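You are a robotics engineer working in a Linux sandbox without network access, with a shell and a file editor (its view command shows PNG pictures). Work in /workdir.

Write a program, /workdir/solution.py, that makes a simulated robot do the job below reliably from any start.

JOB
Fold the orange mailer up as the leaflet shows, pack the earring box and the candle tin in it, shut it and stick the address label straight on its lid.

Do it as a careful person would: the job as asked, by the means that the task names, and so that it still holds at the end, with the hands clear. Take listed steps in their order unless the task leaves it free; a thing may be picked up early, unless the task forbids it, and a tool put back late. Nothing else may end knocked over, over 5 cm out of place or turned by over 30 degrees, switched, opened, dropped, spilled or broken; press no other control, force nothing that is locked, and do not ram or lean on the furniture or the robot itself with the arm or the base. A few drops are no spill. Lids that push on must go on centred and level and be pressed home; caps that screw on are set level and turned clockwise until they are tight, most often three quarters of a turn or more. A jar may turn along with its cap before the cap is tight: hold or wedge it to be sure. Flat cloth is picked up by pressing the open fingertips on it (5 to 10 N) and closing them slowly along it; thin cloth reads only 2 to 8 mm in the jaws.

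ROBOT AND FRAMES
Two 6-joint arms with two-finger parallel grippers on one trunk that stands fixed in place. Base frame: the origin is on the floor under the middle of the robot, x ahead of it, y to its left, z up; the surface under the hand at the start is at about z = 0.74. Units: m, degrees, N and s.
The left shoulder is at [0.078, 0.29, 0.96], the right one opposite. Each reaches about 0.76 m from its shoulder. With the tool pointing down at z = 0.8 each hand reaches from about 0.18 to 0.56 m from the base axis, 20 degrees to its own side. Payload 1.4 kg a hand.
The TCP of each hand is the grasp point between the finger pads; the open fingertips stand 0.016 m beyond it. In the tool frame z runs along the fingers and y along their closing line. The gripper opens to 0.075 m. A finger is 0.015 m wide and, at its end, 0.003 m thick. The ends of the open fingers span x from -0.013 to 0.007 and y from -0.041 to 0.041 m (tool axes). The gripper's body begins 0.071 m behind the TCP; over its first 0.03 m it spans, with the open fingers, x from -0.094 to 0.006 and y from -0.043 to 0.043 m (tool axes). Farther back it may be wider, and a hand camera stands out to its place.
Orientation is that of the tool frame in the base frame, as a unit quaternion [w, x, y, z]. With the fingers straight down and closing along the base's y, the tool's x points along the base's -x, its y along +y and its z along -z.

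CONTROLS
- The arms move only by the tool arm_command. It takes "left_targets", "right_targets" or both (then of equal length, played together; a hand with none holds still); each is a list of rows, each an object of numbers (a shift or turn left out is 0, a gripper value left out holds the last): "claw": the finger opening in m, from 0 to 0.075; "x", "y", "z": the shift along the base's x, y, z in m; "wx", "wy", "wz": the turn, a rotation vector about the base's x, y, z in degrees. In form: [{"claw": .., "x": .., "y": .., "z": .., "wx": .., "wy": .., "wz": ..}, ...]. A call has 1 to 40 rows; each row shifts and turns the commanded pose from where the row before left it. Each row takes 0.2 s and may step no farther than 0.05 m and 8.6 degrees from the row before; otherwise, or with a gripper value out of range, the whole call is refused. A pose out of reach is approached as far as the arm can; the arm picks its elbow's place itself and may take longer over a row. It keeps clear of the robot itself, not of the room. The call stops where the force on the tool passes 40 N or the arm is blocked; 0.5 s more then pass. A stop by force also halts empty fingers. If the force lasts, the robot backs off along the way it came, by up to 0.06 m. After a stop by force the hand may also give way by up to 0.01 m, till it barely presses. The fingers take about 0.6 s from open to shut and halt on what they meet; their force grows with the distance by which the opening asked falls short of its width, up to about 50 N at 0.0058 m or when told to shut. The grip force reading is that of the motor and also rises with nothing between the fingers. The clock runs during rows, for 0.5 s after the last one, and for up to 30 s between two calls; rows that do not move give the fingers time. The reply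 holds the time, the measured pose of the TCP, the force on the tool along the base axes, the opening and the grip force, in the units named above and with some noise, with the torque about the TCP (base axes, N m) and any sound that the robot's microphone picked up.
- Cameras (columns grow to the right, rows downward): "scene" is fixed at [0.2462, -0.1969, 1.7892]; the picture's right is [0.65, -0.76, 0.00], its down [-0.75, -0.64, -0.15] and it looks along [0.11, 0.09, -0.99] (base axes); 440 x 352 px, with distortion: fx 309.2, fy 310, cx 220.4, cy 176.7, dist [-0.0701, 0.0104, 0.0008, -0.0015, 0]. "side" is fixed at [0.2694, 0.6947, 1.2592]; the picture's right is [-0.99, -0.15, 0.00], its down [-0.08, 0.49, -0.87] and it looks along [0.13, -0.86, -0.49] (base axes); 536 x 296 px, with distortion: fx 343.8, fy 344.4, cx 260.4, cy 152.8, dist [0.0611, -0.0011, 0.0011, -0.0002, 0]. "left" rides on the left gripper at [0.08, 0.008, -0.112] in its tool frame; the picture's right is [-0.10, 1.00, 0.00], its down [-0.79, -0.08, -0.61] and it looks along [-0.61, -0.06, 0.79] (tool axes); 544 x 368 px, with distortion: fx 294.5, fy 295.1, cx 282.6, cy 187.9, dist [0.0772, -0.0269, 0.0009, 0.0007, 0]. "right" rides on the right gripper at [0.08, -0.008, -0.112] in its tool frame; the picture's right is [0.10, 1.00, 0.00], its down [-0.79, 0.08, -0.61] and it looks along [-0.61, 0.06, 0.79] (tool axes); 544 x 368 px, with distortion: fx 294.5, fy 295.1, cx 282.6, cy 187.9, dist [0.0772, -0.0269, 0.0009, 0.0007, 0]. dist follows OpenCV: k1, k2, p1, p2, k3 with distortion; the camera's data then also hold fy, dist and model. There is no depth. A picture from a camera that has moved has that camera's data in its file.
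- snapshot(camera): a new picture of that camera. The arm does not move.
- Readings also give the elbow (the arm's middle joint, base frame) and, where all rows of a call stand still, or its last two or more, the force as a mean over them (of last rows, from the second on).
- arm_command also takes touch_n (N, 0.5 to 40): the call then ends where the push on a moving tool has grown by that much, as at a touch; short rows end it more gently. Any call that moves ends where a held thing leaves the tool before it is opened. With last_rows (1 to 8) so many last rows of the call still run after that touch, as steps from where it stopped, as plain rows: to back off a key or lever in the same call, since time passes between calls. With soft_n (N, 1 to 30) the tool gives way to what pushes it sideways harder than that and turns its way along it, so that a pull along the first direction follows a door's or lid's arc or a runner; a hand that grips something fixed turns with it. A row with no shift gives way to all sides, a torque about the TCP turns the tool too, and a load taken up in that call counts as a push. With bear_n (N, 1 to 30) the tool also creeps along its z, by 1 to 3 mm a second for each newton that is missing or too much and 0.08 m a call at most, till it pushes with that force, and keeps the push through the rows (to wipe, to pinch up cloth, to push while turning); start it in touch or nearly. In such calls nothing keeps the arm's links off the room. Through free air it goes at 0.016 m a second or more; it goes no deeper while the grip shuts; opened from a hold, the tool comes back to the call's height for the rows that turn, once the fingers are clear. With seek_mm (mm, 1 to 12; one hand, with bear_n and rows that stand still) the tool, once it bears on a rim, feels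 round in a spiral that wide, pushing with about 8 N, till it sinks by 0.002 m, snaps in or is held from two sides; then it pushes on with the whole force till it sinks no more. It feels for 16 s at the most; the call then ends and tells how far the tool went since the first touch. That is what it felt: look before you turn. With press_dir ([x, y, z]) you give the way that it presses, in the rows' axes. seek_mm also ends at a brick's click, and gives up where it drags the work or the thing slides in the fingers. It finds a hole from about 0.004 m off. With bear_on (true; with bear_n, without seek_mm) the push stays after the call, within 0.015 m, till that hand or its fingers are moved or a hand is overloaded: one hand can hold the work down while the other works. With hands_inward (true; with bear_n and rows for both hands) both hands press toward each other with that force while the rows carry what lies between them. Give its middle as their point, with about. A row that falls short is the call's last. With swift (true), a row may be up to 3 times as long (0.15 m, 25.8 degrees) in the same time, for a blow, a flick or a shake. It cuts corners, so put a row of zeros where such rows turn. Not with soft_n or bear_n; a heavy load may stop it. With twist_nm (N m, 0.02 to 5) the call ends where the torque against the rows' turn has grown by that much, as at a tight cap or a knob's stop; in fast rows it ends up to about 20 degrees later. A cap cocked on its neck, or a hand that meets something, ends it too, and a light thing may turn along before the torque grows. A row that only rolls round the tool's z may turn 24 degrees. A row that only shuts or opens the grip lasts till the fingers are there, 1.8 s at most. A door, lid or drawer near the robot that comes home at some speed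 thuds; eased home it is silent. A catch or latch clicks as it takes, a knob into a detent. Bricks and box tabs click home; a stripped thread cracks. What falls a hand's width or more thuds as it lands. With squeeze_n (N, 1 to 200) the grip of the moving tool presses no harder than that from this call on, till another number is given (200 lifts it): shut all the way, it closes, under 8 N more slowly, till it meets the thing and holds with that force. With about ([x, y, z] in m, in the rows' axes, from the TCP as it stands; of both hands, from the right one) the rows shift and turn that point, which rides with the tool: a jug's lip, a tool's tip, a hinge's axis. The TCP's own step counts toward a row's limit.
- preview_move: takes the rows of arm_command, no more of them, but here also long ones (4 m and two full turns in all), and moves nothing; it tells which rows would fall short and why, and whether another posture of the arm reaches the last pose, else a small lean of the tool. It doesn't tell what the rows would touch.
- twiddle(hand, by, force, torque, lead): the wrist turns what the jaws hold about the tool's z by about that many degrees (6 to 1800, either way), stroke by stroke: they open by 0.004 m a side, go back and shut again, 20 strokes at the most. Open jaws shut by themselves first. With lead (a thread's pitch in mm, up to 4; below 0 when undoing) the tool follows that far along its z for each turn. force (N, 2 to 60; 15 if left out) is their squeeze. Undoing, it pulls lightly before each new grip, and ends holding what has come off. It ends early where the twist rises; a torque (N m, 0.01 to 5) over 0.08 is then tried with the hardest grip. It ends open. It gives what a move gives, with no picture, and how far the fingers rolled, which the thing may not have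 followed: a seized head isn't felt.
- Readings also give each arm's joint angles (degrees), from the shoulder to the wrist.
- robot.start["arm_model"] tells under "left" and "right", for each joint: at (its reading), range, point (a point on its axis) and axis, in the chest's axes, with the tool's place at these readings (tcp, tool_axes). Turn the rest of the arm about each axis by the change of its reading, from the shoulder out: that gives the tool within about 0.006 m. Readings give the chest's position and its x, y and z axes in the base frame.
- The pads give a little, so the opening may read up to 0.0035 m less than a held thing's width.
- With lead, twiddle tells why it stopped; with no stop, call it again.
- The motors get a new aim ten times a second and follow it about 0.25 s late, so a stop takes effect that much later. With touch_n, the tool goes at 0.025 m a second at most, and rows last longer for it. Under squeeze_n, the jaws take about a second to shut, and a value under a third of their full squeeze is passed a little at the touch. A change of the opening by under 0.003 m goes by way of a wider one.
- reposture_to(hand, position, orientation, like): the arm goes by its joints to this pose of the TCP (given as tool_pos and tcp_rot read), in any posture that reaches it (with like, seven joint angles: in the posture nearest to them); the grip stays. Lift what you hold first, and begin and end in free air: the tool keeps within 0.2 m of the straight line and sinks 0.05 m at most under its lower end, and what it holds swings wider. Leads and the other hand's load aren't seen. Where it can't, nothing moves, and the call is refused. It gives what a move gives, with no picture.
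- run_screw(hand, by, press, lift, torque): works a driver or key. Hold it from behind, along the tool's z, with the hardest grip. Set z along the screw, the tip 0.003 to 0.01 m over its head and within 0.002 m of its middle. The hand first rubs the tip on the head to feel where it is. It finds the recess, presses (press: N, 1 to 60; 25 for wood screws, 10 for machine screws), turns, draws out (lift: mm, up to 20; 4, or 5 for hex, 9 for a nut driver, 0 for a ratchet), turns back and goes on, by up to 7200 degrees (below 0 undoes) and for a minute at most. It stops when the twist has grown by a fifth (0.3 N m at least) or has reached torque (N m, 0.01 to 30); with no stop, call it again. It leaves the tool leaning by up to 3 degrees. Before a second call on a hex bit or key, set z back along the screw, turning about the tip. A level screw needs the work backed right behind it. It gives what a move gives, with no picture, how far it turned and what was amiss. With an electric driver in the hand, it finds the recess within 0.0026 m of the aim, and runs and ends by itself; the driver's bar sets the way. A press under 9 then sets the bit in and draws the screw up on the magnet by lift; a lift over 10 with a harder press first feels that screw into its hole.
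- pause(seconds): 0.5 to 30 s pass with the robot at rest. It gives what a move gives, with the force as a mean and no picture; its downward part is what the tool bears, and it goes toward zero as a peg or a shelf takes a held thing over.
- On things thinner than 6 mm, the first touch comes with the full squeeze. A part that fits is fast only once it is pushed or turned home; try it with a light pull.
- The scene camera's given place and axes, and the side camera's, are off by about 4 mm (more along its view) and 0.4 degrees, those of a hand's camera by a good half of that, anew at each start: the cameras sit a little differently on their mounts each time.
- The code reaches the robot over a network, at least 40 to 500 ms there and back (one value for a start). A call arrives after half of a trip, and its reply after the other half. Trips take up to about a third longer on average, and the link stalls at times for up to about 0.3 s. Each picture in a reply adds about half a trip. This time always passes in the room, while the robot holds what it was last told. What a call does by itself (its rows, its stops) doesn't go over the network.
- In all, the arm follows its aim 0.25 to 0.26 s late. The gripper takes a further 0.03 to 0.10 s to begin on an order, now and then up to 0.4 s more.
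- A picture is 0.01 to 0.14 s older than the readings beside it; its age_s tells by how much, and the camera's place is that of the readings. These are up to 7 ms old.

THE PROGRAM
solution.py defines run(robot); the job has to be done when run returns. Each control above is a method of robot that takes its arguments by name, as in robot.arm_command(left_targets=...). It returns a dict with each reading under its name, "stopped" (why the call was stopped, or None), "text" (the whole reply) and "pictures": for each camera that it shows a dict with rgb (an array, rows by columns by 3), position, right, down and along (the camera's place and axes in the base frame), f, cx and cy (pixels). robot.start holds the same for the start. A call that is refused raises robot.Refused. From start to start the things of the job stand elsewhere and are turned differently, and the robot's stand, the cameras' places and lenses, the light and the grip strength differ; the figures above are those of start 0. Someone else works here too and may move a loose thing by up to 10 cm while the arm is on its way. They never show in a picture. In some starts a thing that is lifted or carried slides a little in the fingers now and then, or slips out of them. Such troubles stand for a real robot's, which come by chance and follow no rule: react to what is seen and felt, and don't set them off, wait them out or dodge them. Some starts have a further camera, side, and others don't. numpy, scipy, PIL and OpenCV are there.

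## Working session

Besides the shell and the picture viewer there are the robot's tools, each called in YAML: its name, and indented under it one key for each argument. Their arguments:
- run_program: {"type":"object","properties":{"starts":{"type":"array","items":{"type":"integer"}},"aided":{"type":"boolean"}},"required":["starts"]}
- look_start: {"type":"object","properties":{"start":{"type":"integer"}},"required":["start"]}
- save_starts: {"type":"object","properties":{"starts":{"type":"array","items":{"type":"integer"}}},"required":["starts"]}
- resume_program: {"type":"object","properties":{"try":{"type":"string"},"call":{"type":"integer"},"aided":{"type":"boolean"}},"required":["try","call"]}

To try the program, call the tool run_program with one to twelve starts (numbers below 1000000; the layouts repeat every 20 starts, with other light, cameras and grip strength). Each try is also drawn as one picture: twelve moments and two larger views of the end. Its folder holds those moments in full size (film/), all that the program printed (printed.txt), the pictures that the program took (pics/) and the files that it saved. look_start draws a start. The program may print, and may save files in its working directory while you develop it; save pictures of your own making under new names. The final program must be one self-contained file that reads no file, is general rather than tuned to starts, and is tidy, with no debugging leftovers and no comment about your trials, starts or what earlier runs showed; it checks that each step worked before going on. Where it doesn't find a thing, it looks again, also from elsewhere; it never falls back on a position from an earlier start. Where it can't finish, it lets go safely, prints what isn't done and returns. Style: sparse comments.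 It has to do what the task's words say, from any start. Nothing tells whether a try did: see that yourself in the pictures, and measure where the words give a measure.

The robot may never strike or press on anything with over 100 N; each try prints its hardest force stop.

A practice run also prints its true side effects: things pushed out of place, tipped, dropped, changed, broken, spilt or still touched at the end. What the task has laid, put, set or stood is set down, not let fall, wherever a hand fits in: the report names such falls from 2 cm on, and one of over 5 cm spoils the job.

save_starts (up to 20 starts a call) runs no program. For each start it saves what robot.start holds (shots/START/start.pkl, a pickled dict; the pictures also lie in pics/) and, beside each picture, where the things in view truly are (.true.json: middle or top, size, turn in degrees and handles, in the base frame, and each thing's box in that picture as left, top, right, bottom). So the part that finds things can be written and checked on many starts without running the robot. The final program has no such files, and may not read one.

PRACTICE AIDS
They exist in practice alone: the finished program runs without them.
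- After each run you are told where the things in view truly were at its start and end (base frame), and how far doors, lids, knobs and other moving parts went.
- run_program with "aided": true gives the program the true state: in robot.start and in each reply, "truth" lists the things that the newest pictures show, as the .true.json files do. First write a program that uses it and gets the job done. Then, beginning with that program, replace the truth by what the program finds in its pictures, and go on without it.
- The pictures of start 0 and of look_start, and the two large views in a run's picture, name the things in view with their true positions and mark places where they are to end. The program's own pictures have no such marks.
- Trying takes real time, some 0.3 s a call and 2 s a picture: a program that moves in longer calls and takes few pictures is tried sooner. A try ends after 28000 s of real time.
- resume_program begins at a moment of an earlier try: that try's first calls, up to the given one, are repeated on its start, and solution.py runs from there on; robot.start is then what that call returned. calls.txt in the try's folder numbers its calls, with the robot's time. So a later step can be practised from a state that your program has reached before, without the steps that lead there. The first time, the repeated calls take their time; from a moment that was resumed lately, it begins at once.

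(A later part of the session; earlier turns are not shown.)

```bash
cd /workdir && cat src/vision.py
```

```text
from card import *

# ---------------------------------------------------------------- pictures


class View:
    """A picture, the camera's place and axes (right, down, along), and how far these may be off."""

    def __init__(self, picture, p, R, bodies, slack):
        self.p, self.R, self.slack = p, R, np.repeat(slack, 3)
        self.f = np.array([picture['f'], picture.get('fy', picture['f'])])
        self.c = np.array([picture['cx'], picture['cy']])
        self.dist = np.asarray(picture.get('dist', np.zeros(5)), float)
        self.rgb = picture['rgb'].astype(np.float32)
        soft = cv2.GaussianBlur(self.rgb, (0, 0), 0.6)
        self.orange = (soft[..., 0] - soft[..., 2]) / (soft.sum(2) + 20)
        self.light = np.log(soft[..., 0] + 12)
        self.open = np.ones(self.orange.shape, np.uint8)
        for centres, radii in bodies:
            depth = (centres - p) @ R[:, 2]
            for uv, r, z in zip(self.project(centres), radii, depth):
                if z > r + 5:
                    cv2.circle(self.open, tuple(uv.round().astype(int).tolist()), int(self.f[0] * (r + 3) / z + 2), 0, -1)
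        self.vote = np.clip((self.orange - 0.27) / 0.06, -1, 1)
        self.vote[(self.open == 0) & (self.vote < 0)] = 0

    def project(self, points):
        d = (points - self.p) @ self.R
        xy = d[..., :2] / np.maximum(d[..., 2:], 15)
        x, y = np.clip(xy[..., 0], -1.2, 1.2), np.clip(xy[..., 1], -1.2, 1.2)
        k1, k2, p1, p2, k3 = self.dist
        r2 = np.minimum(x * x + y * y, 1.5)
        skew = np.stack([2 * p1 * x * y + p2 * (r2 + 2 * x * x), p1 * (r2 + 2 * y * y) + 2 * p2 * x * y], -1)
        return (xy * (1 + r2 * (k1 + r2 * (k2 + r2 * k3)))[..., None] + skew) * self.f + self.c

    def at(self, image, uv, outside=np.nan):
        flat = uv.reshape(-1, 2).astype(np.float32)
        return map_coordinates(image, flat.T[::-1], np.float32, order=1, cval=outside).reshape(uv.shape[:-1])

    def cover(self, frames):
        """The pixels that the panels cover."""
        mask = np.zeros(self.orange.shape, np.uint8)
        for name, (R, t) in frames.items():
            corners = SLABS[name] @ R.T + t
            if ((corners - self.p) @ self.R[:, 2]).max() > 15:
                hull = cv2.convexHull((self.project(corners) * 8).astype(np.int32))
                cv2.fillConvexPoly(mask, hull, 1, shift=3)
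        return mask

    def shift(self, step):
        self.p, self.R = self.p + step[:3], turn(step[3:]) @ self.R


# ---------------------------------------------------------------- fitting the mailer to pictures

def _rim():
    """Points along the panels' edges: panel, place, outward direction, and whether the card is cut there."""
    rows = []
    for k, (_, _, _, outline) in enumerate(PANELS.values()):
        for a, b in zip(outline, np.roll(outline, -1, 0)):
            count = int((norm(b - a) - 1) / 4)
            for t in (np.arange(count) + 0.5) / max(count, 1):
                p, out = a + t * (b - a), np.cross(b - a, [0, 0, 1]) / norm(b - a)
                rows.append((k, p, out, owner(p + 1.2 * out) < 0))
    return [np.array(column) for column in zip(*rows)]


def _owners():
    chart = np.full((1200, 1200), -1, np.int32)
    for k, (_, _, _, outline) in enumerate(PANELS.values()):
        cv2.fillPoly(chart, [(outline[:, :2] * 2 + 600).round().astype(np.int32)], k)
    return chart


def owner(points):
    """The number of the panel at these places of the flat blank, or -1."""
    ij = np.clip(points * 2 + 600.5, 0, 1199).astype(int)
    return OWNERS[ij[..., 1], ij[..., 0]]


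OWNERS = _owners()
SLABS = {n: np.vstack([p[3] + [0, 0, CARD / 2], p[3] - [0, 0, CARD / 2]]) for n, p in PANELS.items()}
RIM_PANEL, RIM, RIM_OUT, RIM_CUT = _rim()


def tipped(angle):
    """The base's frame when it is tipped up about the back crease."""
    R, crease = rx(-angle), PANELS['back'][1]
    return R, crease - R @ crease


def pose_of(state):
    return np.array([state['x'], state['y'], state['yaw']])


def posed(state, pose):
    return dict(state, x=pose[0], y=pose[1], yaw=pose[2])


def shape(state):
    """The panels' frames in the world. The mailer rests on its base, or with on_back on its back wall."""
    R, t = place(pose_of(state))
    if state.get('on_back'):
        Rb, tb = tipped(state['back'])
        R, t = R @ Rb, t + R @ tb
    return fold(state, R, t)


def rim_of(frames):
    R = np.array([f[0] for f in frames.values()])[RIM_PANEL]
    t = np.array([f[1] for f in frames.values()])[RIM_PANEL]
    return np.einsum('nij,nj->ni', R, RIM) + t, np.einsum('nij,nj->ni', R, RIM_OUT), R[:, :, 2]


def hidden(view, frames, points, panels):
    """Which of these points of these panels lie behind another panel."""
    behind = np.zeros(len(points), bool)
    for k, (R, t) in enumerate(frames.values()):
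        eye, local = (view.p - t) @ R, (points - t) @ R
        share = (CARD / 2 - eye[2]) / (local[:, 2] - eye[2] + 1e-9)
        near = (share > 0) & ((1 - share) * norm(local - eye) > 2) & (panels != k)
        behind |= near & (owner(eye + share[:, None] * (local - eye)) == k)
    return behind


def edges(view, frames, reach):
    """Seeks the mailer's outline and its dark cut edges within reach (mm) of where the model has them.

    Returns the rim points found, their places, the picture's normals there and the distance along these in pixels,
    which of them are outline, and which rim points were sought.
    """
    mid, out, face = rim_of(frames)
    ray = mid - view.p
    depth = ray @ view.R[:, 2]
    scale = view.f[0] / np.maximum(depth, 15)
    face = face * -np.sign((out * ray).sum(1) * (face * ray).sum(1))[:, None]
    corner = mid + face * CARD / 2
    uv = view.project(corner)
    along = view.project(corner + np.cross(out, face)) - uv
    length = norm(along) + 1e-9
    along /= length[:, None]
    normal = along[:, ::-1] * [1, -1]
    normal *= np.sign(((view.project(corner + out + face) - uv) * normal).sum(1))[:, None]
    band = ((uv - view.project(mid)) * normal).sum(1)
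    cover = view.cover(frames)
    usable = (depth > 60) & (length > 0.3 * scale) & (view.at(view.open, uv, 0) > 0.9)
    outline = usable & (view.at(cover, uv + 2.2 * normal) + view.at(cover, uv + 5 * normal) < 0.3)
    line = usable & ~outline & RIM_CUT & ((out * ray).sum(1) < 0) & (band > 0.6)
    line[line] = ~hidden(view, frames, mid[line], RIM_PANEL[line])
    sought = np.flatnonzero(outline | line)
    if not len(sought):
        return sought, mid[sought], normal[sought], depth[sought], outline[sought], sought
    outline, normal, along, band = outline[sought], normal[sought], along[sought], band[sought]
    points = np.where(outline[:, None], corner[sought], mid[sought])
    far = np.clip(reach * scale[sought], 2.5, 45)
    s = np.arange(-np.ceil(far.max()) - 1, np.ceil(far.max()) + 1.1, 0.5)
    track = view.project(points)[:, None] + normal[:, None] * s[:, None]
    score = np.zeros(track.shape[:2], np.float32)
    o, n = track[outline], normal[outline, None]
    inner, outer = view.at(view.orange, o - 1.2 * n), view.at(view.orange, o + 1.2 * n)
    score[outline] = (inner - outer) / 0.09 * (inner > 0.24) * (outer < 0.3) * (view.at(view.open, o + 2 * n, 0) > 0.9)
    o, wide = track[~outline], (normal * (band[:, None] + 1.8))[~outline, None]
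    step = (along * np.maximum(band, 0.8)[:, None])[~outline, None]
    dark = sum(view.at(view.light, o + k * step) for k in (-2, -1, 0, 1, 2)) / 5
    sides = np.minimum(view.at(view.light, o - wide), view.at(view.light, o + wide))
    score[~outline] = (sides - dark) / 0.12 * (view.at(view.open, o, 0) > 0.9)
    score = np.nan_to_num(score)
    pull = np.minimum(score, 1.5 + 0.3 * score) * (1 - 0.4 * (s / far[:, None]) ** 2) * (np.abs(s) <= far[:, None])
    best = np.clip(pull.argmax(1), 2, len(s) - 3)
    rows = np.arange(len(best))
    peak = np.maximum(score[rows[:, None], best[:, None] + np.arange(-2, 3)] - 0.5 * score[rows, best, None], 0)
    miss = s[best] + 0.5 * peak @ np.arange(-2, 3) / (peak.sum(1) + 1e-9)
    # against the table the blue channel places the outline without the bias of a colour ratio
    around = np.arange(-2, 2.1, 0.5)
    across = view.project(points)[:, None] + normal[:, None] * (miss[:, None] + around)[..., None]
    blue = np.maximum(np.nan_to_num(np.diff(view.at(view.rgb[..., 2], across))), 0)
    miss += np.where(outline & (blue.sum(1) > 30), blue ** 2 @ (around[1:] - 0.25) / ((blue ** 2).sum(1) + 1e-9), 0)
    found = pull[rows, best] > 0.9
    return sought[found], points[found], normal[found], miss[found], outline[found], sought


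def fit(views, state, slack, reaches=(10, 6, 4, 2.5, 2), prior=None):
    """Adjusts the state's entries named in slack, and the cameras, to the edges. Returns the state and the evidence."""
    state, prior, names = dict(state), prior or state, list(slack)
    count = len(names)
    stiff = 1 / np.concatenate([[slack[n] for n in names]] + [np.r_[v.slack, 0.4] for v in views]) ** 2
    total = np.r_[[state[n] - prior[n] for n in names], np.zeros(7 * len(views))]
    for reach in reaches:
        frames = shape(state)
        mid = rim_of(frames)[0]
        motion = np.reshape([(rim_of(shape({**state, n: state[n] + 0.01}))[0] - mid) * 100 for n in names],
                            (count, len(mid), 3))
        blocks, misses, pixels, seen, asked = [], [], [], [], []
        for k, view in enumerate(views):
            which, points, normal, miss, outline, sought = edges(view, frames, reach)
            d = (points - view.p) @ view.R
            g = np.c_[normal, -(normal * d[:, :2]).sum(1) / d[:, 2]] * view.f[0] / d[:, 2:] @ view.R.T
            J = np.zeros((len(which), len(total)))
            J[:, :count] = np.einsum('kni,ni->nk', motion[:, which], g)
            J[:, count + 7 * k:count + 7 * k + 7] = np.c_[-g, -np.radians(np.cross(points - view.p, g)), outline]
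            blocks.append(J)
            misses.append(miss - outline * total[count + 7 * k + 6])
            pixels.append(view.f[0] / d[:, 2])
            seen.append(which)
            asked.append(sought)
        J, miss, pixels = np.vstack(blocks), np.concatenate(misses), np.concatenate(pixels)
        noise = np.hypot(0.4, 0.5 * pixels)
        step = np.zeros(len(total))
        for share in (0.6, 0.4, 0.25, 0.25):
            rest = miss - J @ step
            trust = 1 / (1 + (rest / np.maximum(1.2 * noise, share * reach * pixels)) ** 2) ** 2 / (2.5 * noise) ** 2
            information = J.T * trust @ J
            step = np.linalg.solve(information + np.diag(stiff), J.T * trust @ miss - stiff * total)
        total += step
        for n, change in zip(names, step):
            state[n] += change
        for k, view in enumerate(views):
            view.shift(step[count + 7 * k:count + 7 * k + 6])
    good = np.concatenate(seen)[np.abs(miss - J @ step) < 2.5 * noise]
    spread = np.sqrt(np.diag(np.linalg.inv(information + np.diag(stiff))))
    tally = lambda which: dict(zip(NAMES, np.bincount(RIM_PANEL[which], minlength=len(NAMES))))
    return state, dict(found=tally(good), sought=tally(np.concatenate(asked)), spread=dict(zip(names, spread)),
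                       information=information, total=total)


def match(views, state):
    """How well the mailer in this state covers the orange of the pictures, in square mm."""
    frames = shape(state)
    middle = frames['base'][1] + [0, 0, 40]
    return sum((norm(middle - v.p) / v.f[0]) ** 2 * v.vote[v.cover(frames) > 0].sum() for v in views)


# ---------------------------------------------------------------- calibration

ERROR_MEAN = np.array([0] * 10 + [-0.8, 0, -0.5, -0.5, 1.8, 0, 0, 0])
ERROR_SPREAD = np.array([0.3, 0.35, 0.2, 2.6, 1.8, 2.2, 10, 4, 2, 0.12, 0.6, 0.4, 0.8, 0.8, 2.3, 0.13, 0.15, 0.12])


def camera_of(picture):
    u, _, v = np.linalg.svd(np.c_[picture['right'], picture['down'], picture['along']])
    return 1000 * np.array(picture['position']) - TABLE, u @ v


def joints_of(arm, picture):
    """The arm's readings when it took this picture."""
    p, R = camera_of(picture)
    R = R @ arm.lens[1].T
    return solve(p - R @ arm.lens[0], R, arm.sg)[0]


def calibrate(arms, sights, pose):
    """Finds the arms' errors from camera poses fitted to the blank at this pose. Returns its better pose and the misfit."""
    def misfit(x):
        for arm, error in zip(arms, x[3:].reshape(2, -1)):
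            arm.correct(ERROR_MEAN + error * ERROR_SPREAD)
        R, t = place(pose + x[:3] * [9, 9, 0.5])
        R = R @ rz(-pose[2])
        rest = [x]
        for arm, q, drag, view, weight in sights:
            p, Rc = arm.camera(q, drag)
            rest.append(weight @ np.r_[p - R @ (view.p - place(pose)[1]) - t, unturn(Rc @ (R @ view.R).T)])
        return np.concatenate(rest)

    start = np.concatenate([np.zeros(3)] + [(a.error - ERROR_MEAN) / ERROR_SPREAD for a in arms])
    x = least_squares(misfit, start, loss='soft_l1', f_scale=2.5, ftol=1e-3, max_nfev=12).x
    return pose + x[:3] * [9, 9, 0.5], np.sqrt(np.mean(misfit(x)[len(x):] ** 2))


def weight_of(evidence):
    """The weight of a fitted camera pose, allowing for the arm's play."""
    doubt = np.linalg.inv(evidence['information'] + np.diag([1e-4] * 6 + [6]))[:6, :6]
    return np.linalg.cholesky(np.linalg.inv(0.5 * doubt + np.diag([0.35] * 3 + [0.06] * 3) ** 2)).T


# ---------------------------------------------------------------- the table and the things on it

CELL = 3.0
GRID = np.stack(np.meshgrid(np.arange(60, 1000, CELL), np.arange(-750, 750, CELL), [0], indexing='ij'), -1)[:, :, 0]
BOX, TIN, LABEL = 'earring box', 'candle tin', 'address label'
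GOODS = (BOX, TIN)
GOODS_HEIGHT, LABEL_HEIGHT = 17, 75
FACING_ROBOT = range(-170, -9, 8)
PRINTER = np.array([0, 45, 0]), np.array([120, 140])


def disc(radius):
    return cv2.getStructuringElement(cv2.MORPH_ELLIPSE, (2 * int(radius) + 1,) * 2)


def ring(low, high):
    r = norm(GRID[:25, :25] - GRID[12, 12])
    kernel = ((r >= low) & (r <= high)).astype(np.float32)
    return kernel / kernel.sum()


def block(x, y, *heights):
    return np.array([(i * x / 2, j * y / 2, z) for z in heights for i, j in ((-1, -1), (1, -1), (1, 1), (-1, 1))])


def within(p, x, y):
    return (np.abs(p[..., 0]) <= x / 2) & (np.abs(p[..., 1]) <= y / 2)


def scan(view, cue, z, pattern, size, yaws, allowed=True):
    """The pose at which the cue, seen from above at height z, best follows the pattern (+1 high, -1 low)."""
    half = int(size / CELL)
    top = np.pad(view.at(cue, view.project(GRID + [0, 0, z]), 0), half)
    local = GRID[:2 * half + 1, :2 * half + 1] - GRID[half, half]
    best = -np.inf, None
    for yaw in yaws:
        kernel = pattern(local @ rz(yaw)).astype(np.float32)
        kernel /= np.where(kernel > 0, (kernel > 0).sum(), (kernel < 0).sum())
        score = np.where(allowed, cv2.matchTemplate(top, kernel, cv2.TM_CCORR), -9)
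        i, j = np.unravel_index(score.argmax(), score.shape)
        best = max(best, (score[i, j], (*GRID[i, j, :2], yaw)))
    return np.array(best[1]), best[0]


def hug(view, cue, corners, pose, plane=(EYE, np.zeros(3))):
    """Shifts and turns a convex thing until the cue drops most across its outline. Returns the pose and that drop.

    A fourth entry of the pose adds so many percent to the thing's distance from the camera.
    """
    def drop(pose, depth):
        R, t = place(pose)
        points = (corners @ R.T + t) @ plane[0].T + plane[1]
        points += sum(pose[3:]) / 100 * (points.mean(0) - view.p)
        hull = cv2.convexHull(view.project(points).astype(np.float32))[:, 0]
        side = np.roll(hull, -1, 0) - hull
        length = norm(side) + 1e-6
        out = side[:, ::-1] * [1, -1] / length[:, None] * max(0.8, depth * view.f[0] / norm(points[0] - view.p))
        rim = hull + side * np.linspace(0.08, 0.92, 9)[:, None, None]
        step = np.tanh(view.at(cue, rim - out) - view.at(cue, rim + out)) * view.at(view.open, rim, 0)
        return np.nan_to_num(step).mean(0) @ length / length.sum()

    moves = np.diag([1, 1, 1.5, 1][:len(pose)])
    for depth, step in ((4, 3), (2, 1.2), (1, 0.5), (0.7, 0.2)):
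        for _ in range(12):
            tries = pose + step * np.r_[0 * moves[:1], moves, -moves]
            scores = [drop(p, depth) for p in tries]
            if max(scores) < scores[0] + 1e-5:
                break
            pose = tries[np.argmax(scores)]
    return pose, drop(pose, 2)


def find_mailer(view, state, yaws):
    """The state moved to where the picture shows the mailer's silhouette, or None."""
    R, t = place(pose_of(state))
    local = GRID[:201, :201] - GRID[100, 100]
    chart = hidden(view, shape(state), local.reshape(-1, 3) @ R.T + t - [0, 0, 2], -1).reshape(201, 201).astype(np.uint8)
    chart = 2.0 * chart - cv2.dilate(chart, disc(4))
    pattern = lambda p: chart[tuple(np.clip(p[..., :2] / CELL + 100.5, 0, 200).astype(int).transpose(2, 0, 1))]
    pose, score = scan(view, view.vote, 0, pattern, 285, yaws)
    return posed(state, pose) if score > 0.5 else None


def purple(view):
    r, g, b = cv2.GaussianBlur(view.rgb, (0, 0), 0.6).transpose(2, 0, 1)
    return cv2.morphologyEx(np.clip((b - g) / (r + g + b + 20) / 0.1, 0, 1.5), cv2.MORPH_CLOSE, disc(1))


def shows_goods(view, state):
    """Whether the earring box can be seen inside the mailer."""
    R, t = place(pose_of(state))
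    floor = np.array(list(product(range(-70, 71, 4), range(-48, 49, 4), [GOODS_HEIGHT]))) @ R.T + t
    return (view.at(purple(view) * view.open, view.project(floor), 0) > 0.7).sum() > 25


def find(view, name, allowed=True):
    """Pose of a thing on the table and how sure that is (over 1 for a clear sight), or None."""
    r, g, b = cv2.GaussianBlur(view.rgb, (0, 0), 0.6).transpose(2, 0, 1)
    z = LABEL_HEIGHT if name == LABEL else GOODS_HEIGHT
    allowed = allowed & (cv2.erode(view.at(view.open, view.project(GRID + [0, 0, z]), 0), disc(4)) > 0.5)
    white = np.percentile(r[view.open > 0], 85)
    if name == BOX:
        cue = purple(view)
        pose, score = scan(view, cue * view.open, z - 7, lambda p: 2.0 * within(p, 56, 40) - within(p, 80, 64), 52,
                           range(0, 180, 15), allowed)
        pose, drop = max((hug(view, cue, block(56, 40, 0, z), pose + (*shift, spin))
                          for shift in ((0, 0), (7, 0), (-7, 0), (0, 7), (0, -7)) for spin in (0, 90)), key=second)
        sure = min(score / 0.7, drop / 0.55)
    elif name == TIN:
        mean = lambda cue, low, high: cv2.filter2D(view.at(cue, view.project(GRID + [0, 0, z]), np.median(cue)), -1,
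                                                   ring(low, high))
        red = (r - b) / white
        # a bright orange picture on a dark disc with a paler rim
        score = np.min([(mean(red, 0, 10) - mean(red, 17, 22)) / 0.16, (mean(view.light, 0, 10) - mean(view.light, 17, 21)) / 0.3,
                        (mean(view.light, 27, 33) - mean(view.light, 17, 21)) / 0.3], 0) * allowed
        pose = GRID[np.unravel_index(score.argmax(), score.shape)]
        pose, drop = hug(view, -view.light / 0.35, np.c_[polar(22.3, np.arange(0, 360, 20)).T, np.full(18, z)], pose)
        sure = min(score.max(), drop / 0.3)
    else:
        cue = np.tanh((view.light - np.log(0.62 * white + 12)) / 0.25) * view.open
        pose, score = scan(view, cue, z, lambda p: 1.0 * within(p - [0, 10, 0], 54, 54) - (
            within(p - [0, 30, 0], 88, 84) & ~within(p, 62, 82)), 90, FACING_ROBOT, allowed)
        pose, drop = hug(view, view.light / 0.5, block(56, 76, z), pose)
        sure = min(score / 1.3, drop / 0.5)
    return (pose, sure) if sure > 0.6 else None


def bare_table(view, card):
    """The cells of the grid that the picture shows, and those of them that are bare table or under the card."""
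    uv = view.project(GRID)
    tone = cv2.GaussianBlur(np.log(view.rgb + 20), (0, 0), 0.7)
    slope = np.hypot(*[cv2.Sobel(tone, -1, dx, 1 - dx) / 8 for dx in (0, 1)]).max(2)
    light, tint = view.at(view.rgb.sum(2), uv, 0), view.at(view.orange, uv, 1)
    seen = cv2.erode(view.at(view.open, uv, 0), disc(2)) > 0.9
    plain = seen & (view.at(slope, uv, 1) < 0.045)
    middle = plain & ~card & within(GRID - [470, 0, 0], 240, 800)
    if middle.sum() < 300:
        return card, card
    bright, glare = np.percentile(light[middle], 75), view.at(view.rgb[..., 0], uv, 0) > 247
    middle &= light > 0.7 * bright
    usual = np.median(tint[middle & ~glare if (middle & ~glare).sum() > 200 else middle])
    plain &= (light > 0.33 * bright) & ((np.abs(tint - usual) < 0.055) | glare & (tint < usual))
    _, parts, sizes, _ = cv2.connectedComponentsWithStats((~plain).astype(np.uint8))
    return seen, plain | (sizes[parts, cv2.CC_STAT_AREA] < 25) | card


class Room:
    """What stands still: the table's front and right edges, low things on it, and boards that lean back."""

    def __init__(self, fixed, others, state, things):
        x, y = GRID[:, 0, 0], GRID[0, :, 1]
        local = lambda pose: (GRID - place(pose)[1]) @ rz(pose[2])
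        card = cv2.dilate((owner(local(pose_of(state))) >= 0).astype(np.uint8), disc(5)) > 0
        seen, bare = np.zeros((2, *card.shape), bool)
        for views in (fixed, others):
            unknown = ~seen
            for view in views:
                shown, free = bare_table(view, card)
                seen, bare = seen | shown, bare | free & unknown
        bare[x < 170] = False
        for name in set(GOODS) & set(things):
            bare |= norm(local(things[name])) < 48
        parts = cv2.connectedComponents(cv2.morphologyEx(bare.astype(np.uint8), cv2.MORPH_OPEN, disc(4)), connectivity=4)[1]
        self.bare = cv2.dilate((parts == np.bincount(parts[parts > 0]).argmax()).astype(np.uint8), disc(1)) > 0
        self.front = self.edge(self.bare[:, np.abs(y) < 420], x, 420)
        self.right = self.edge(self.bare[x < 800].T, y, things[LABEL][1] - 80 if LABEL in things else -350)
        taken = seen & ~self.bare & (GRID[..., 0] > self.front + 30) & (GRID[..., 1] > self.right + 30)
        taken &= (GRID[..., 0] < 840) & (GRID[..., 1] < 640)
        low, tall = np.zeros((2, *card.shape), np.uint8)
        if LABEL in things:
            printer = local(things[LABEL]) - PRINTER[0]
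            taken &= ~within(printer, *(PRINTER[1] + 90))
            low[within(printer, *PRINTER[1])] = 1
        for outline in cv2.findContours(taken.astype(np.uint8), cv2.RETR_EXTERNAL, cv2.CHAIN_APPROX_SIMPLE)[0]:
            hull = cv2.convexHull(outline)
            if cv2.contourArea(hull) * CELL ** 2 > 2500:
                kind = tall if x[outline[:, 0, 1].max()] > 830 else low
                cv2.drawContours(kind, [hull if np.ptp(hull[:, 0], axis=0).max() * CELL < 520 else outline], 0, 1, -1)
        tall = cv2.dilate(tall, np.ones((1, 25), np.uint8))
        tall[x > 830] = 1
        away = lambda mask: np.minimum(cv2.distanceTransform(mask, cv2.DIST_L2, 5) * CELL, 999)
        self.low, self.tall = away(1 - low), away(1 - tall) - away(tall)

    @staticmethod
    def edge(bare, places, latest):
        """Where most columns first show table."""
        starts = places[bare.argmax(0)[bare.any(0)]]
        starts = np.r_[starts[starts < latest], latest]
        return np.median(starts[np.abs(starts - max(starts, key=lambda v: (np.abs(starts - v) < 7).sum())) < 7])

    def gaps(self, centres, radii=0):
        """The distance of each sphere from the things on the table and from the wall beside it."""
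        i, j = np.clip(((centres[:, :2] - GRID[0, 0, :2]) / CELL + 0.5).astype(int), 0, np.array(GRID.shape[:2]) - 1).T
        z = centres[:, 2]
        return np.minimum(np.minimum(np.hypot(self.low[i, j], np.maximum(z - 80, 0)), (self.tall[i, j] + 0.45 * z) / 1.1),
                          centres[:, 1] - self.right + 10) - radii
```

```bash
cd /workdir && ls | head -40; ls runs 2>/dev/null | tail -5; cat dev/wrap.py; cat dev/mock.py; cat dev/rp.py; cat dev/ov.sh dev/lg.sh
```

```text
dev
keep
pics
runs
shots
solution.py
src
start0
v
085_start1018
085_start1019
086_start1012
086_start1014
086_start1015
import pickle,glob,os,time,traceback,sys
np.set_printoptions(suppress=True,precision=0,linewidth=220)
TRUE={'front wall':'front','back wall':'back','lid':'lid','tuck flap':'flap',**{a+' '+b:c+d for a,d in(('right','+'),('left','-')) for b,c in(('front ear','front ear'),('back ear','back ear'),('outer wall','outer'),('wall top','top'),('inner wall','inner'),('lid wing','wing'))}}
SHORT={n:{'front':'F','back':'B','lid':'L','flap':'T'}.get(n) or ''.join(w[0] for w in n.split())[:2].replace('fe','f').replace('be','b')+n[-1] for n in NAMES[1:]}
LOG=open('log.txt','w')
def log(*a): print(*a,file=LOG,flush=True)
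def iv(v): return '('+' '.join('%.0f'%x for x in v)+')'
class Dev(Job):
    n=0; was={}; truth={}; t=0; seen=[]
    def call(s,control,**a):
        r=Job.call(s,control,**a); s.n+=1; s.t=r.get('t',s.t)
        if 'truth' in r: s.truth={t['name']:t for t in r['truth']}
        notes=[l for l in r['text'].split('\n') if not l.startswith(('t:','left_','right_','chest','truth','stops so far','stopped','head pan')) and 'joints allow' not in l and l.strip()]
        if control!='snapshot' and (r['stopped'] or notes): log('  !',s.n,r['stopped'],*[x[:150] for x in notes])
        if control!='snapshot': s.reply=r
        now={k:np.array(t['centre'][:2])*1000 for k,t in s.truth.items() if k in('orange mailer',BOX,TIN)}
        for k,p in now.items():
            if k in s.was and norm(p-s.was[k])>25 and not s.grips and not any(a.load or a.push.any() for a in s.arms.values()): log('  JUMP',s.n,k,iv(p-s.was[k]))
        s.was={**s.was,**now}
        return r
    def angles(s): return {v:s.truth['orange mailer '+k]['now'] for k,v in TRUE.items() if 'orange mailer '+k in s.truth}
    def true_pose(s):
        m=s.truth.get('orange mailer'); b=s.truth.get('orange mailer back wall')
        if not m: return None
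        if m['tilt']>4 and b and b['centre'][2]<0.746 and (l:=s.truth.get('orange mailer lid')):
            d=np.subtract(l['centre'],b['centre'])[:2]; yaw=heading(d)-90
            return np.r_[np.array(b['centre'][:2])*1000-80.4*d/norm(d),yaw]
        return np.r_[np.array(m['centre'][:2])*1000,m['yaw']]
    shown={}
    def real(s,full=True):
        p=s.true_pose(); e=pose_of(s.state); m=s.truth.get('orange mailer')
        o='' if p is None else iv(np.r_[((p-e)*[1,1,0]@rz(e[2]))[:2],wrap(p[2]-e[2])])+(' t%d'%m['tilt'] if m['tilt']>2 else '')
        return o+' '+' '.join('%s%.0f'%(SHORT[n],a) for n,a in s.angles().items() if abs(a-s.shown.get(n,0))>(1.2 if n[:3] in('top','inn','bac') else 2.5) or full and abs(a)>2.5)
    def play_ways(s,paths,**k):
        try: Job.play_ways(s,paths,**k)
        finally:
            R,t=place(pose_of(s.state)); o=[]
            for h,w in paths.items():
                a=s.arms[h]; w=w[-1]; er=unturn(a.forward(a.q)[1]@w.R.T)@R; o.append('%s%s e%s F%s o%.1f'%(h[0],iv((w.tip-t)@R),iv((a.tip(w.finger)-w.tip)@R)+('r'+iv(er))*bool(norm(er)>1.5),iv(np.array(s.reply[h+'_wrist_force'])@R),a.opening))
            if LABEL in s.things and s.state['lid']>60 and 'right' in paths:
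                a=s.arms['right']; L=s.things[LABEL]; tl=s.truth.get(LABEL)
                o.append('LAB tip%s'%iv((a.tip()-place(L)[1])@rz(L[2]))+(' true%s'%iv([*np.array(tl['centre'])*1000-TABLE,tl['yaw'],tl['tilt']]) if tl else '')+' abs'+iv(a.tip()))
            log('   ',s.n,*o,'|',s.real(False)); s.shown={**s.shown,**{n:a for n,a in s.angles().items() if abs(a-s.shown.get(n,0))>(1.2 if n[:3] in('top','inn','bac') else 2.5)}}
    def view(s,camera,slack=None):
        v=Job.view(s,camera,slack); s.pile={**getattr(s,'pile',{}),**s.truth}
        c=copy.copy(v); c.__dict__={k:x for k,x in v.__dict__.items() if k in('p','R','slack')}; s.seen=s.seen[-3:]+[(s.n,camera,c.__dict__,[a.body(claw=a.opening) for a in s.arms.values()])]
        return v
    def look(s,*hands,**k):
        if s.tape is not None: return
        guess=s.state; s.pile={}; t0=time.process_time()
        try: Job.look(s,*hands,**k)
        finally:
            s.truth=s.pile; A=s.angles(); p=s.true_pose()
            pickle.dump((s.seen[-1-len(hands):],guess,k,s.state,A,p,s.s),open('look%03d.pkl'%s.n,'wb'))
            log('  LOOK',s.n,*[h[0] for h in hands],iv(pose_of(s.state)),'ob'*s.state['on_back'],' '.join('%s%.0f'%(SHORT[n],s.state[n]) for n in NAMES[1:] if abs(s.state[n])>2.5),'| true',s.real(),'| cpu %.1f'%(time.process_time()-t0))
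    def seek(s,name,views=()):
        Job.seek(s,name,views); t=s.truth.get(name); log('  SEEK',s.n,name,iv(s.things[name]),t and iv([*np.array(t['centre'])*1000-TABLE,t['yaw'],t['tilt']]))
    def arrange(s,stages,plans):
        Job.arrange(s,stages,plans); log('  AT',s.n,iv(pose_of(s.state)),'s',s.s,'leeway %.0f'%s.leeway(s.rehearse(s.s,*stages)[0],pose_of(s.state)))
    def lid_gap(s): r=Job.lid_gap(s); log('  GAP',s.n,r); return r
    def label_turn(s,j): r=Job.label_turn(s,j); log('  TURN',s.n,r); return r
    def label_skew(s): r=Job.label_skew(s); log('  SKEW',s.n,r); return r
    def take_label(s,j): log('  JAWS',s.n,j); Job.take_label(s,j)
    def lay_label(s,j):
        if s.tape is None: log('  LAY',s.n,j)
        Job.lay_label(s,j)
    def shove(s,path): log('  SHOVE',s.n,iv(path[0]),iv(path[-1])); return Job.shove(s,path)
    def recover(s,trouble): log('  TROUBLE',s.n,trouble); Job.recover(s,trouble)
def run(robot):
    job=Dev(robot); first=0; start=int(re.search(r'start(\d+)',os.getcwd()).group(1))
    if RESUME:
        tr,first=RESUME[start] if isinstance(RESUME,dict) else RESUME
        class U(pickle.Unpickler):
            def find_class(s,m,n): return globals()[n] if n in('Arm','Room') else super().find_class(m,n)
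        d=pickle.load(open(f'/workdir/runs/{tr}_start{start}/job{first:02d}.pkl','rb'))
        for h,a in d.pop('arms').items(): job.arms[h].__dict__.update(a)
        room=d.pop('room'); job.room=Room.__new__(Room); job.room.__dict__.update(room); job.__dict__.update(d)
    try:
        for k,(name,chore) in enumerate(job.chores()):
            if k<first: continue
            if k:
                d={a:b for a,b in job.__dict__.items() if a not in('robot','text','seen')}; d['arms']={h:a.__dict__ for h,a in job.arms.items()}; d['room']=job.room.__dict__
                pickle.dump(d,open('job%02d.pkl'%k,'wb'))
            if k>LAST: break
            log('==',k,name,'call',job.n,'t %.0f cpu %.0f'%(job.t,time.process_time())); chore()
            if not k: log('  room',job.room.front,job.room.right)
        log('END',job.n,job.t); print('reached the end')
    except Trouble as trouble:
        job.recover(trouble); log('GAVE UP',name); print('gave up at',name)
    except Exception: traceback.print_exc(file=LOG); LOG.flush(); print('CRASH at',name)
import sys,pickle,time,traceback; sys.path.insert(0,'/workdir/src'); sys.path.insert(0,'/workdir/dev')
from task import *
import plan,tools,hands
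np.set_printoptions(suppress=True,precision=0,linewidth=200)
class M:
    class Refused(Exception): pass
    def __init__(s,d): s.start=d; s.P={h:[*Arm(h,d).seen,75] for h in HANDS}; s.t=0; s.n=0; s.w=2.2
    def reply(s):
        r={'stopped':None,'text':'click'}; s.n+=1
        for h,(p,R,c) in s.P.items():
            x,y,z,w=Rotation.from_matrix(R).as_quat(); r.update({h+'_tool_pos':(p+TABLE)/1000,h+'_tcp_rot':[w,x,y,z],h+'_opening':max(c,s.w)/1000})
        return r
    def arm_command(s,**k):
        for h in HANDS:
            for r in k.get(h+'_targets',()):
                p,R,c=s.P[h]; s.P[h]=[p+1000*np.array([r['x'],r['y'],r['z']]),turn([r['wx'],r['wy'],r['wz']])@R,r['claw']*1000]
                q,room=solve(*s.P[h][:2],SIDE[h])
                if min(room,(q-LIMITS[:,0]).min(),(LIMITS[:,1]-q).min())<0: s.bad=getattr(s,'bad',0)+1
        s.t+=.2*max(len(k.get(h+'_targets',())) for h in HANDS)+.8
        return s.reply()
    def pause(s,seconds): s.t+=seconds; return s.reply()
class J(Job):
    def survey(s):
        n=s.n; T=tools.truth(n); P=lambda k:np.array([*np.array(T[k]['centre'][:2])*1000,T[k]['yaw']])
        s.state=posed(FLAT,P('orange mailer')); s.things={k:P(k) for k in (BOX,TIN,LABEL)}
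        pic=s.robot.start['pictures']['scene']
        s.room=Room([View(pic,*camera_of(pic),[a.body() for a in s.arms.values()],(1,1))],[],s.state,s.things)
        s.room.front=FRONT.get(n,s.room.front); s.fly(PARK)
        s.out('room',s.room.front,s.room.right,pose_of(s.state))
    def out(s,*a):
        if V: print('   ',*a)
    def look(s,*h,**k): s.pics+=(1+len(h))*(s.tape is None)
    def confirm(s,*h): s.pics+=s.tape is None
    def view(s,*a): s.pics+=1
    def label_skew(s): return 0
    def lid_gap(s): return 0
    def label_turn(s,jaws): return 0
    def take_label(s,jaws): pass
    def settle(s,*a,**k): pass
    def seek(s,name,views=()):
        if name not in s.things: s.things[name]=np.r_[s.last[:2],0]
    def pick(s,name,hand,way,width):
        plan.find=lambda *a:(s.things[name],2); pw=s.play_ways
        def f(p,**k):
            if k.get('squeeze_n')==20: s.robot.w=width
            pw(p,**k)
        s.play_ways=f; s.out('pick',name,s.things[name],hand,round(s.ease(hand,way,name))); Job.pick(s,name,hand,way,width); del s.play_ways; s.moves+='p'
    def put(s,name,hand,way): s.out('put',way.tip); Job.put(s,name,hand,way); s.robot.w=2.2; s.last=way.tip
    def shove(s,path):
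        r=Job.shove(s,path); s.out('shove',path[0],'->',pose_of(s.state),'of',path[-1]); s.moves+='s'; return r
    def why(s,moments,pose):
        R,t=place(pose); r=min((m,k,j) for k,mo in enumerate(moments) for j,m in enumerate(s.margins(mo,R,t)))
        return '%.0f #%d.%d/%d %s'%(*r,len(moments),{h[0]:w.tip.round().astype(int).tolist() for h,w in moments[r[1]][0].items()} if r[0]<ENOUGH else '')
    def arrange(s,stages,plans):
        try: Job.arrange(s,stages,plans)
        finally:
            m=s.rehearse(s.s,*stages)[0]; l=s.leeway(list(m),pose_of(s.state)); s.moves+='%.0f '%l
            s.out('at',pose_of(s.state),'s',s.s,s.why(m,pose_of(s.state)))
    def play_ways(s,p,settle=False,**k): Job.play_ways(s,p,**k)
    def recover(s,t): raise RuntimeError(t)
FRONT={}
V='-v' in sys.argv
if __name__=='__main__':
  for n in [int(a) for a in sys.argv[1:] if a.isdigit()]:
    m=M(pickle.load(open(f'/workdir/shots/{n}/start.pkl','rb'))); j=J(m); j.n=n; j.pics=0; j.moves=''; t0=time.process_time()
    try:
        for name,f in j.chores():
            if V: print(name)
            f()
    except RuntimeError as e: print('FAIL',name,e)
    print(n,'front %d'%j.room.front,j.moves,'| t %.0f calls %d pics %d cpu %.0f bad %d'%(m.t,m.n,j.pics,time.process_time()-t0,getattr(m,'bad',0)),flush=True)
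"""offline replay helpers"""
import sys,pickle,glob,re,json; sys.path[:0]=['/workdir/src','/workdir/dev']
from task import *
import tools
from mock import M
np.set_printoptions(suppress=True,precision=1,linewidth=200)
def job(run,k,cls=Job):
    n=int(run.split('start')[1]); d=pickle.load(open(f'/workdir/runs/{run}/job{k:02d}.pkl','rb'))
    m=M(pickle.load(open(f'/workdir/shots/0/start.pkl','rb'))); j=cls(m)
    for h,a in d.pop('arms').items(): j.arms[h].__dict__.update(a); m.P[h]=[*j.arms[h].sent,j.arms[h].claw]
    room=d.pop('room'); j.room=Room.__new__(Room); j.room.__dict__.update(room); j.__dict__.update(d); return j
def picfile(run,n,cam):
    """the k-th snapshot call's file"""
    calls=[l.split() for l in open(f'/workdir/runs/{run}/calls.txt') if l[0].isdigit()]
    shots=[int(c[0]) for c in calls if c[-1]=='snapshot']; files=[f for f in sorted(glob.glob(f'/workdir/runs/{run}/pics/*.png'),key=lambda f:int(f.split('/')[-1].split('_')[0])) if '/000_' not in f]
    shots=shots[-len(files):]
    f=files[shots.index(n)]; assert cam in f,(f,cam); return f
def views(run,n):
    seen,guess,k,state,A,p,s=pickle.load(open(f'/workdir/runs/{run}/look{n:03d}.pkl','rb')); V=[]
    for c,cam,d,bodies in seen:
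        v=View(tools.loadpic(picfile(run,c,cam)),d['p'],d['R'],bodies,(1,1)); v.slack=d['slack']; V.append(v)
    return V,guess,k,state,A,p,s
def draw(V,states,path='/workdir/v/a.png',scale=1):
    ims=[]
    for v in V:
        im=cv2.resize(v.rgb.astype(np.uint8),None,fx=scale,fy=scale,interpolation=cv2.INTER_CUBIC)
        for st,col in zip(states,((0,255,0),(0,80,255),(255,0,255))):
            for n,(R,t) in shape(st).items():
                P=PANELS[n][3]@R.T+t
                if ((P-v.p)@v.R[:,2]).min()>15: cv2.polylines(im,[((v.project(P)+.5)*scale*8-4).astype(np.int32)],True,col,1,cv2.LINE_AA,3)
        ims.append(im)
    tools.montage(ims,len(ims),path)
def handview(j,f,cam,claw=75):
    pic=tools.loadpic(f); a=j.arms[cam]; a.q=joints_of(a,pic)
    return View(pic,*a.camera(a.q,a.drag*0),[a.body(claw=claw)],(0.7,0.12))
for d in runs/$1_start*; do echo "## $d $(grep -c SHOVE $d/log.txt) shoves"; awk '/^==/{c=$2} /TROUBLE|JUMP|GAVE|END|Traceback|Error|  ! /{ sub(/head pan, tilt: .[-0-9., ]*./,""); if ($0~/TROUBLE/ || $0!~/left the tool/ && $0!~/^  ! [0-9]+ None *$/ && $0!~/click/) print c":"$0}' $d/log.txt | sed 's/stopped in row.*left the tool.*one//; s/ (the readings.*//; s/approached as far as the arm can//; s/None //' | cut -c1-130; grep -h "^label" $d/printed.txt; done
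# sh dev/lg.sh RUNDIR FROM TO : compact log of chores FROM..TO-1
awk "/^== $2 /{p=1} /^== $3 /{p=0} p" runs/$1/log.txt | sed 's/o+90 t+90 i+90 f+9. b+..//; s/o-90 t-90 i-90 f-9. b-..//; s/ | cpu.*//; s/ [fbo][+-]\(89\|90\)//g' | cut -c1-170
```

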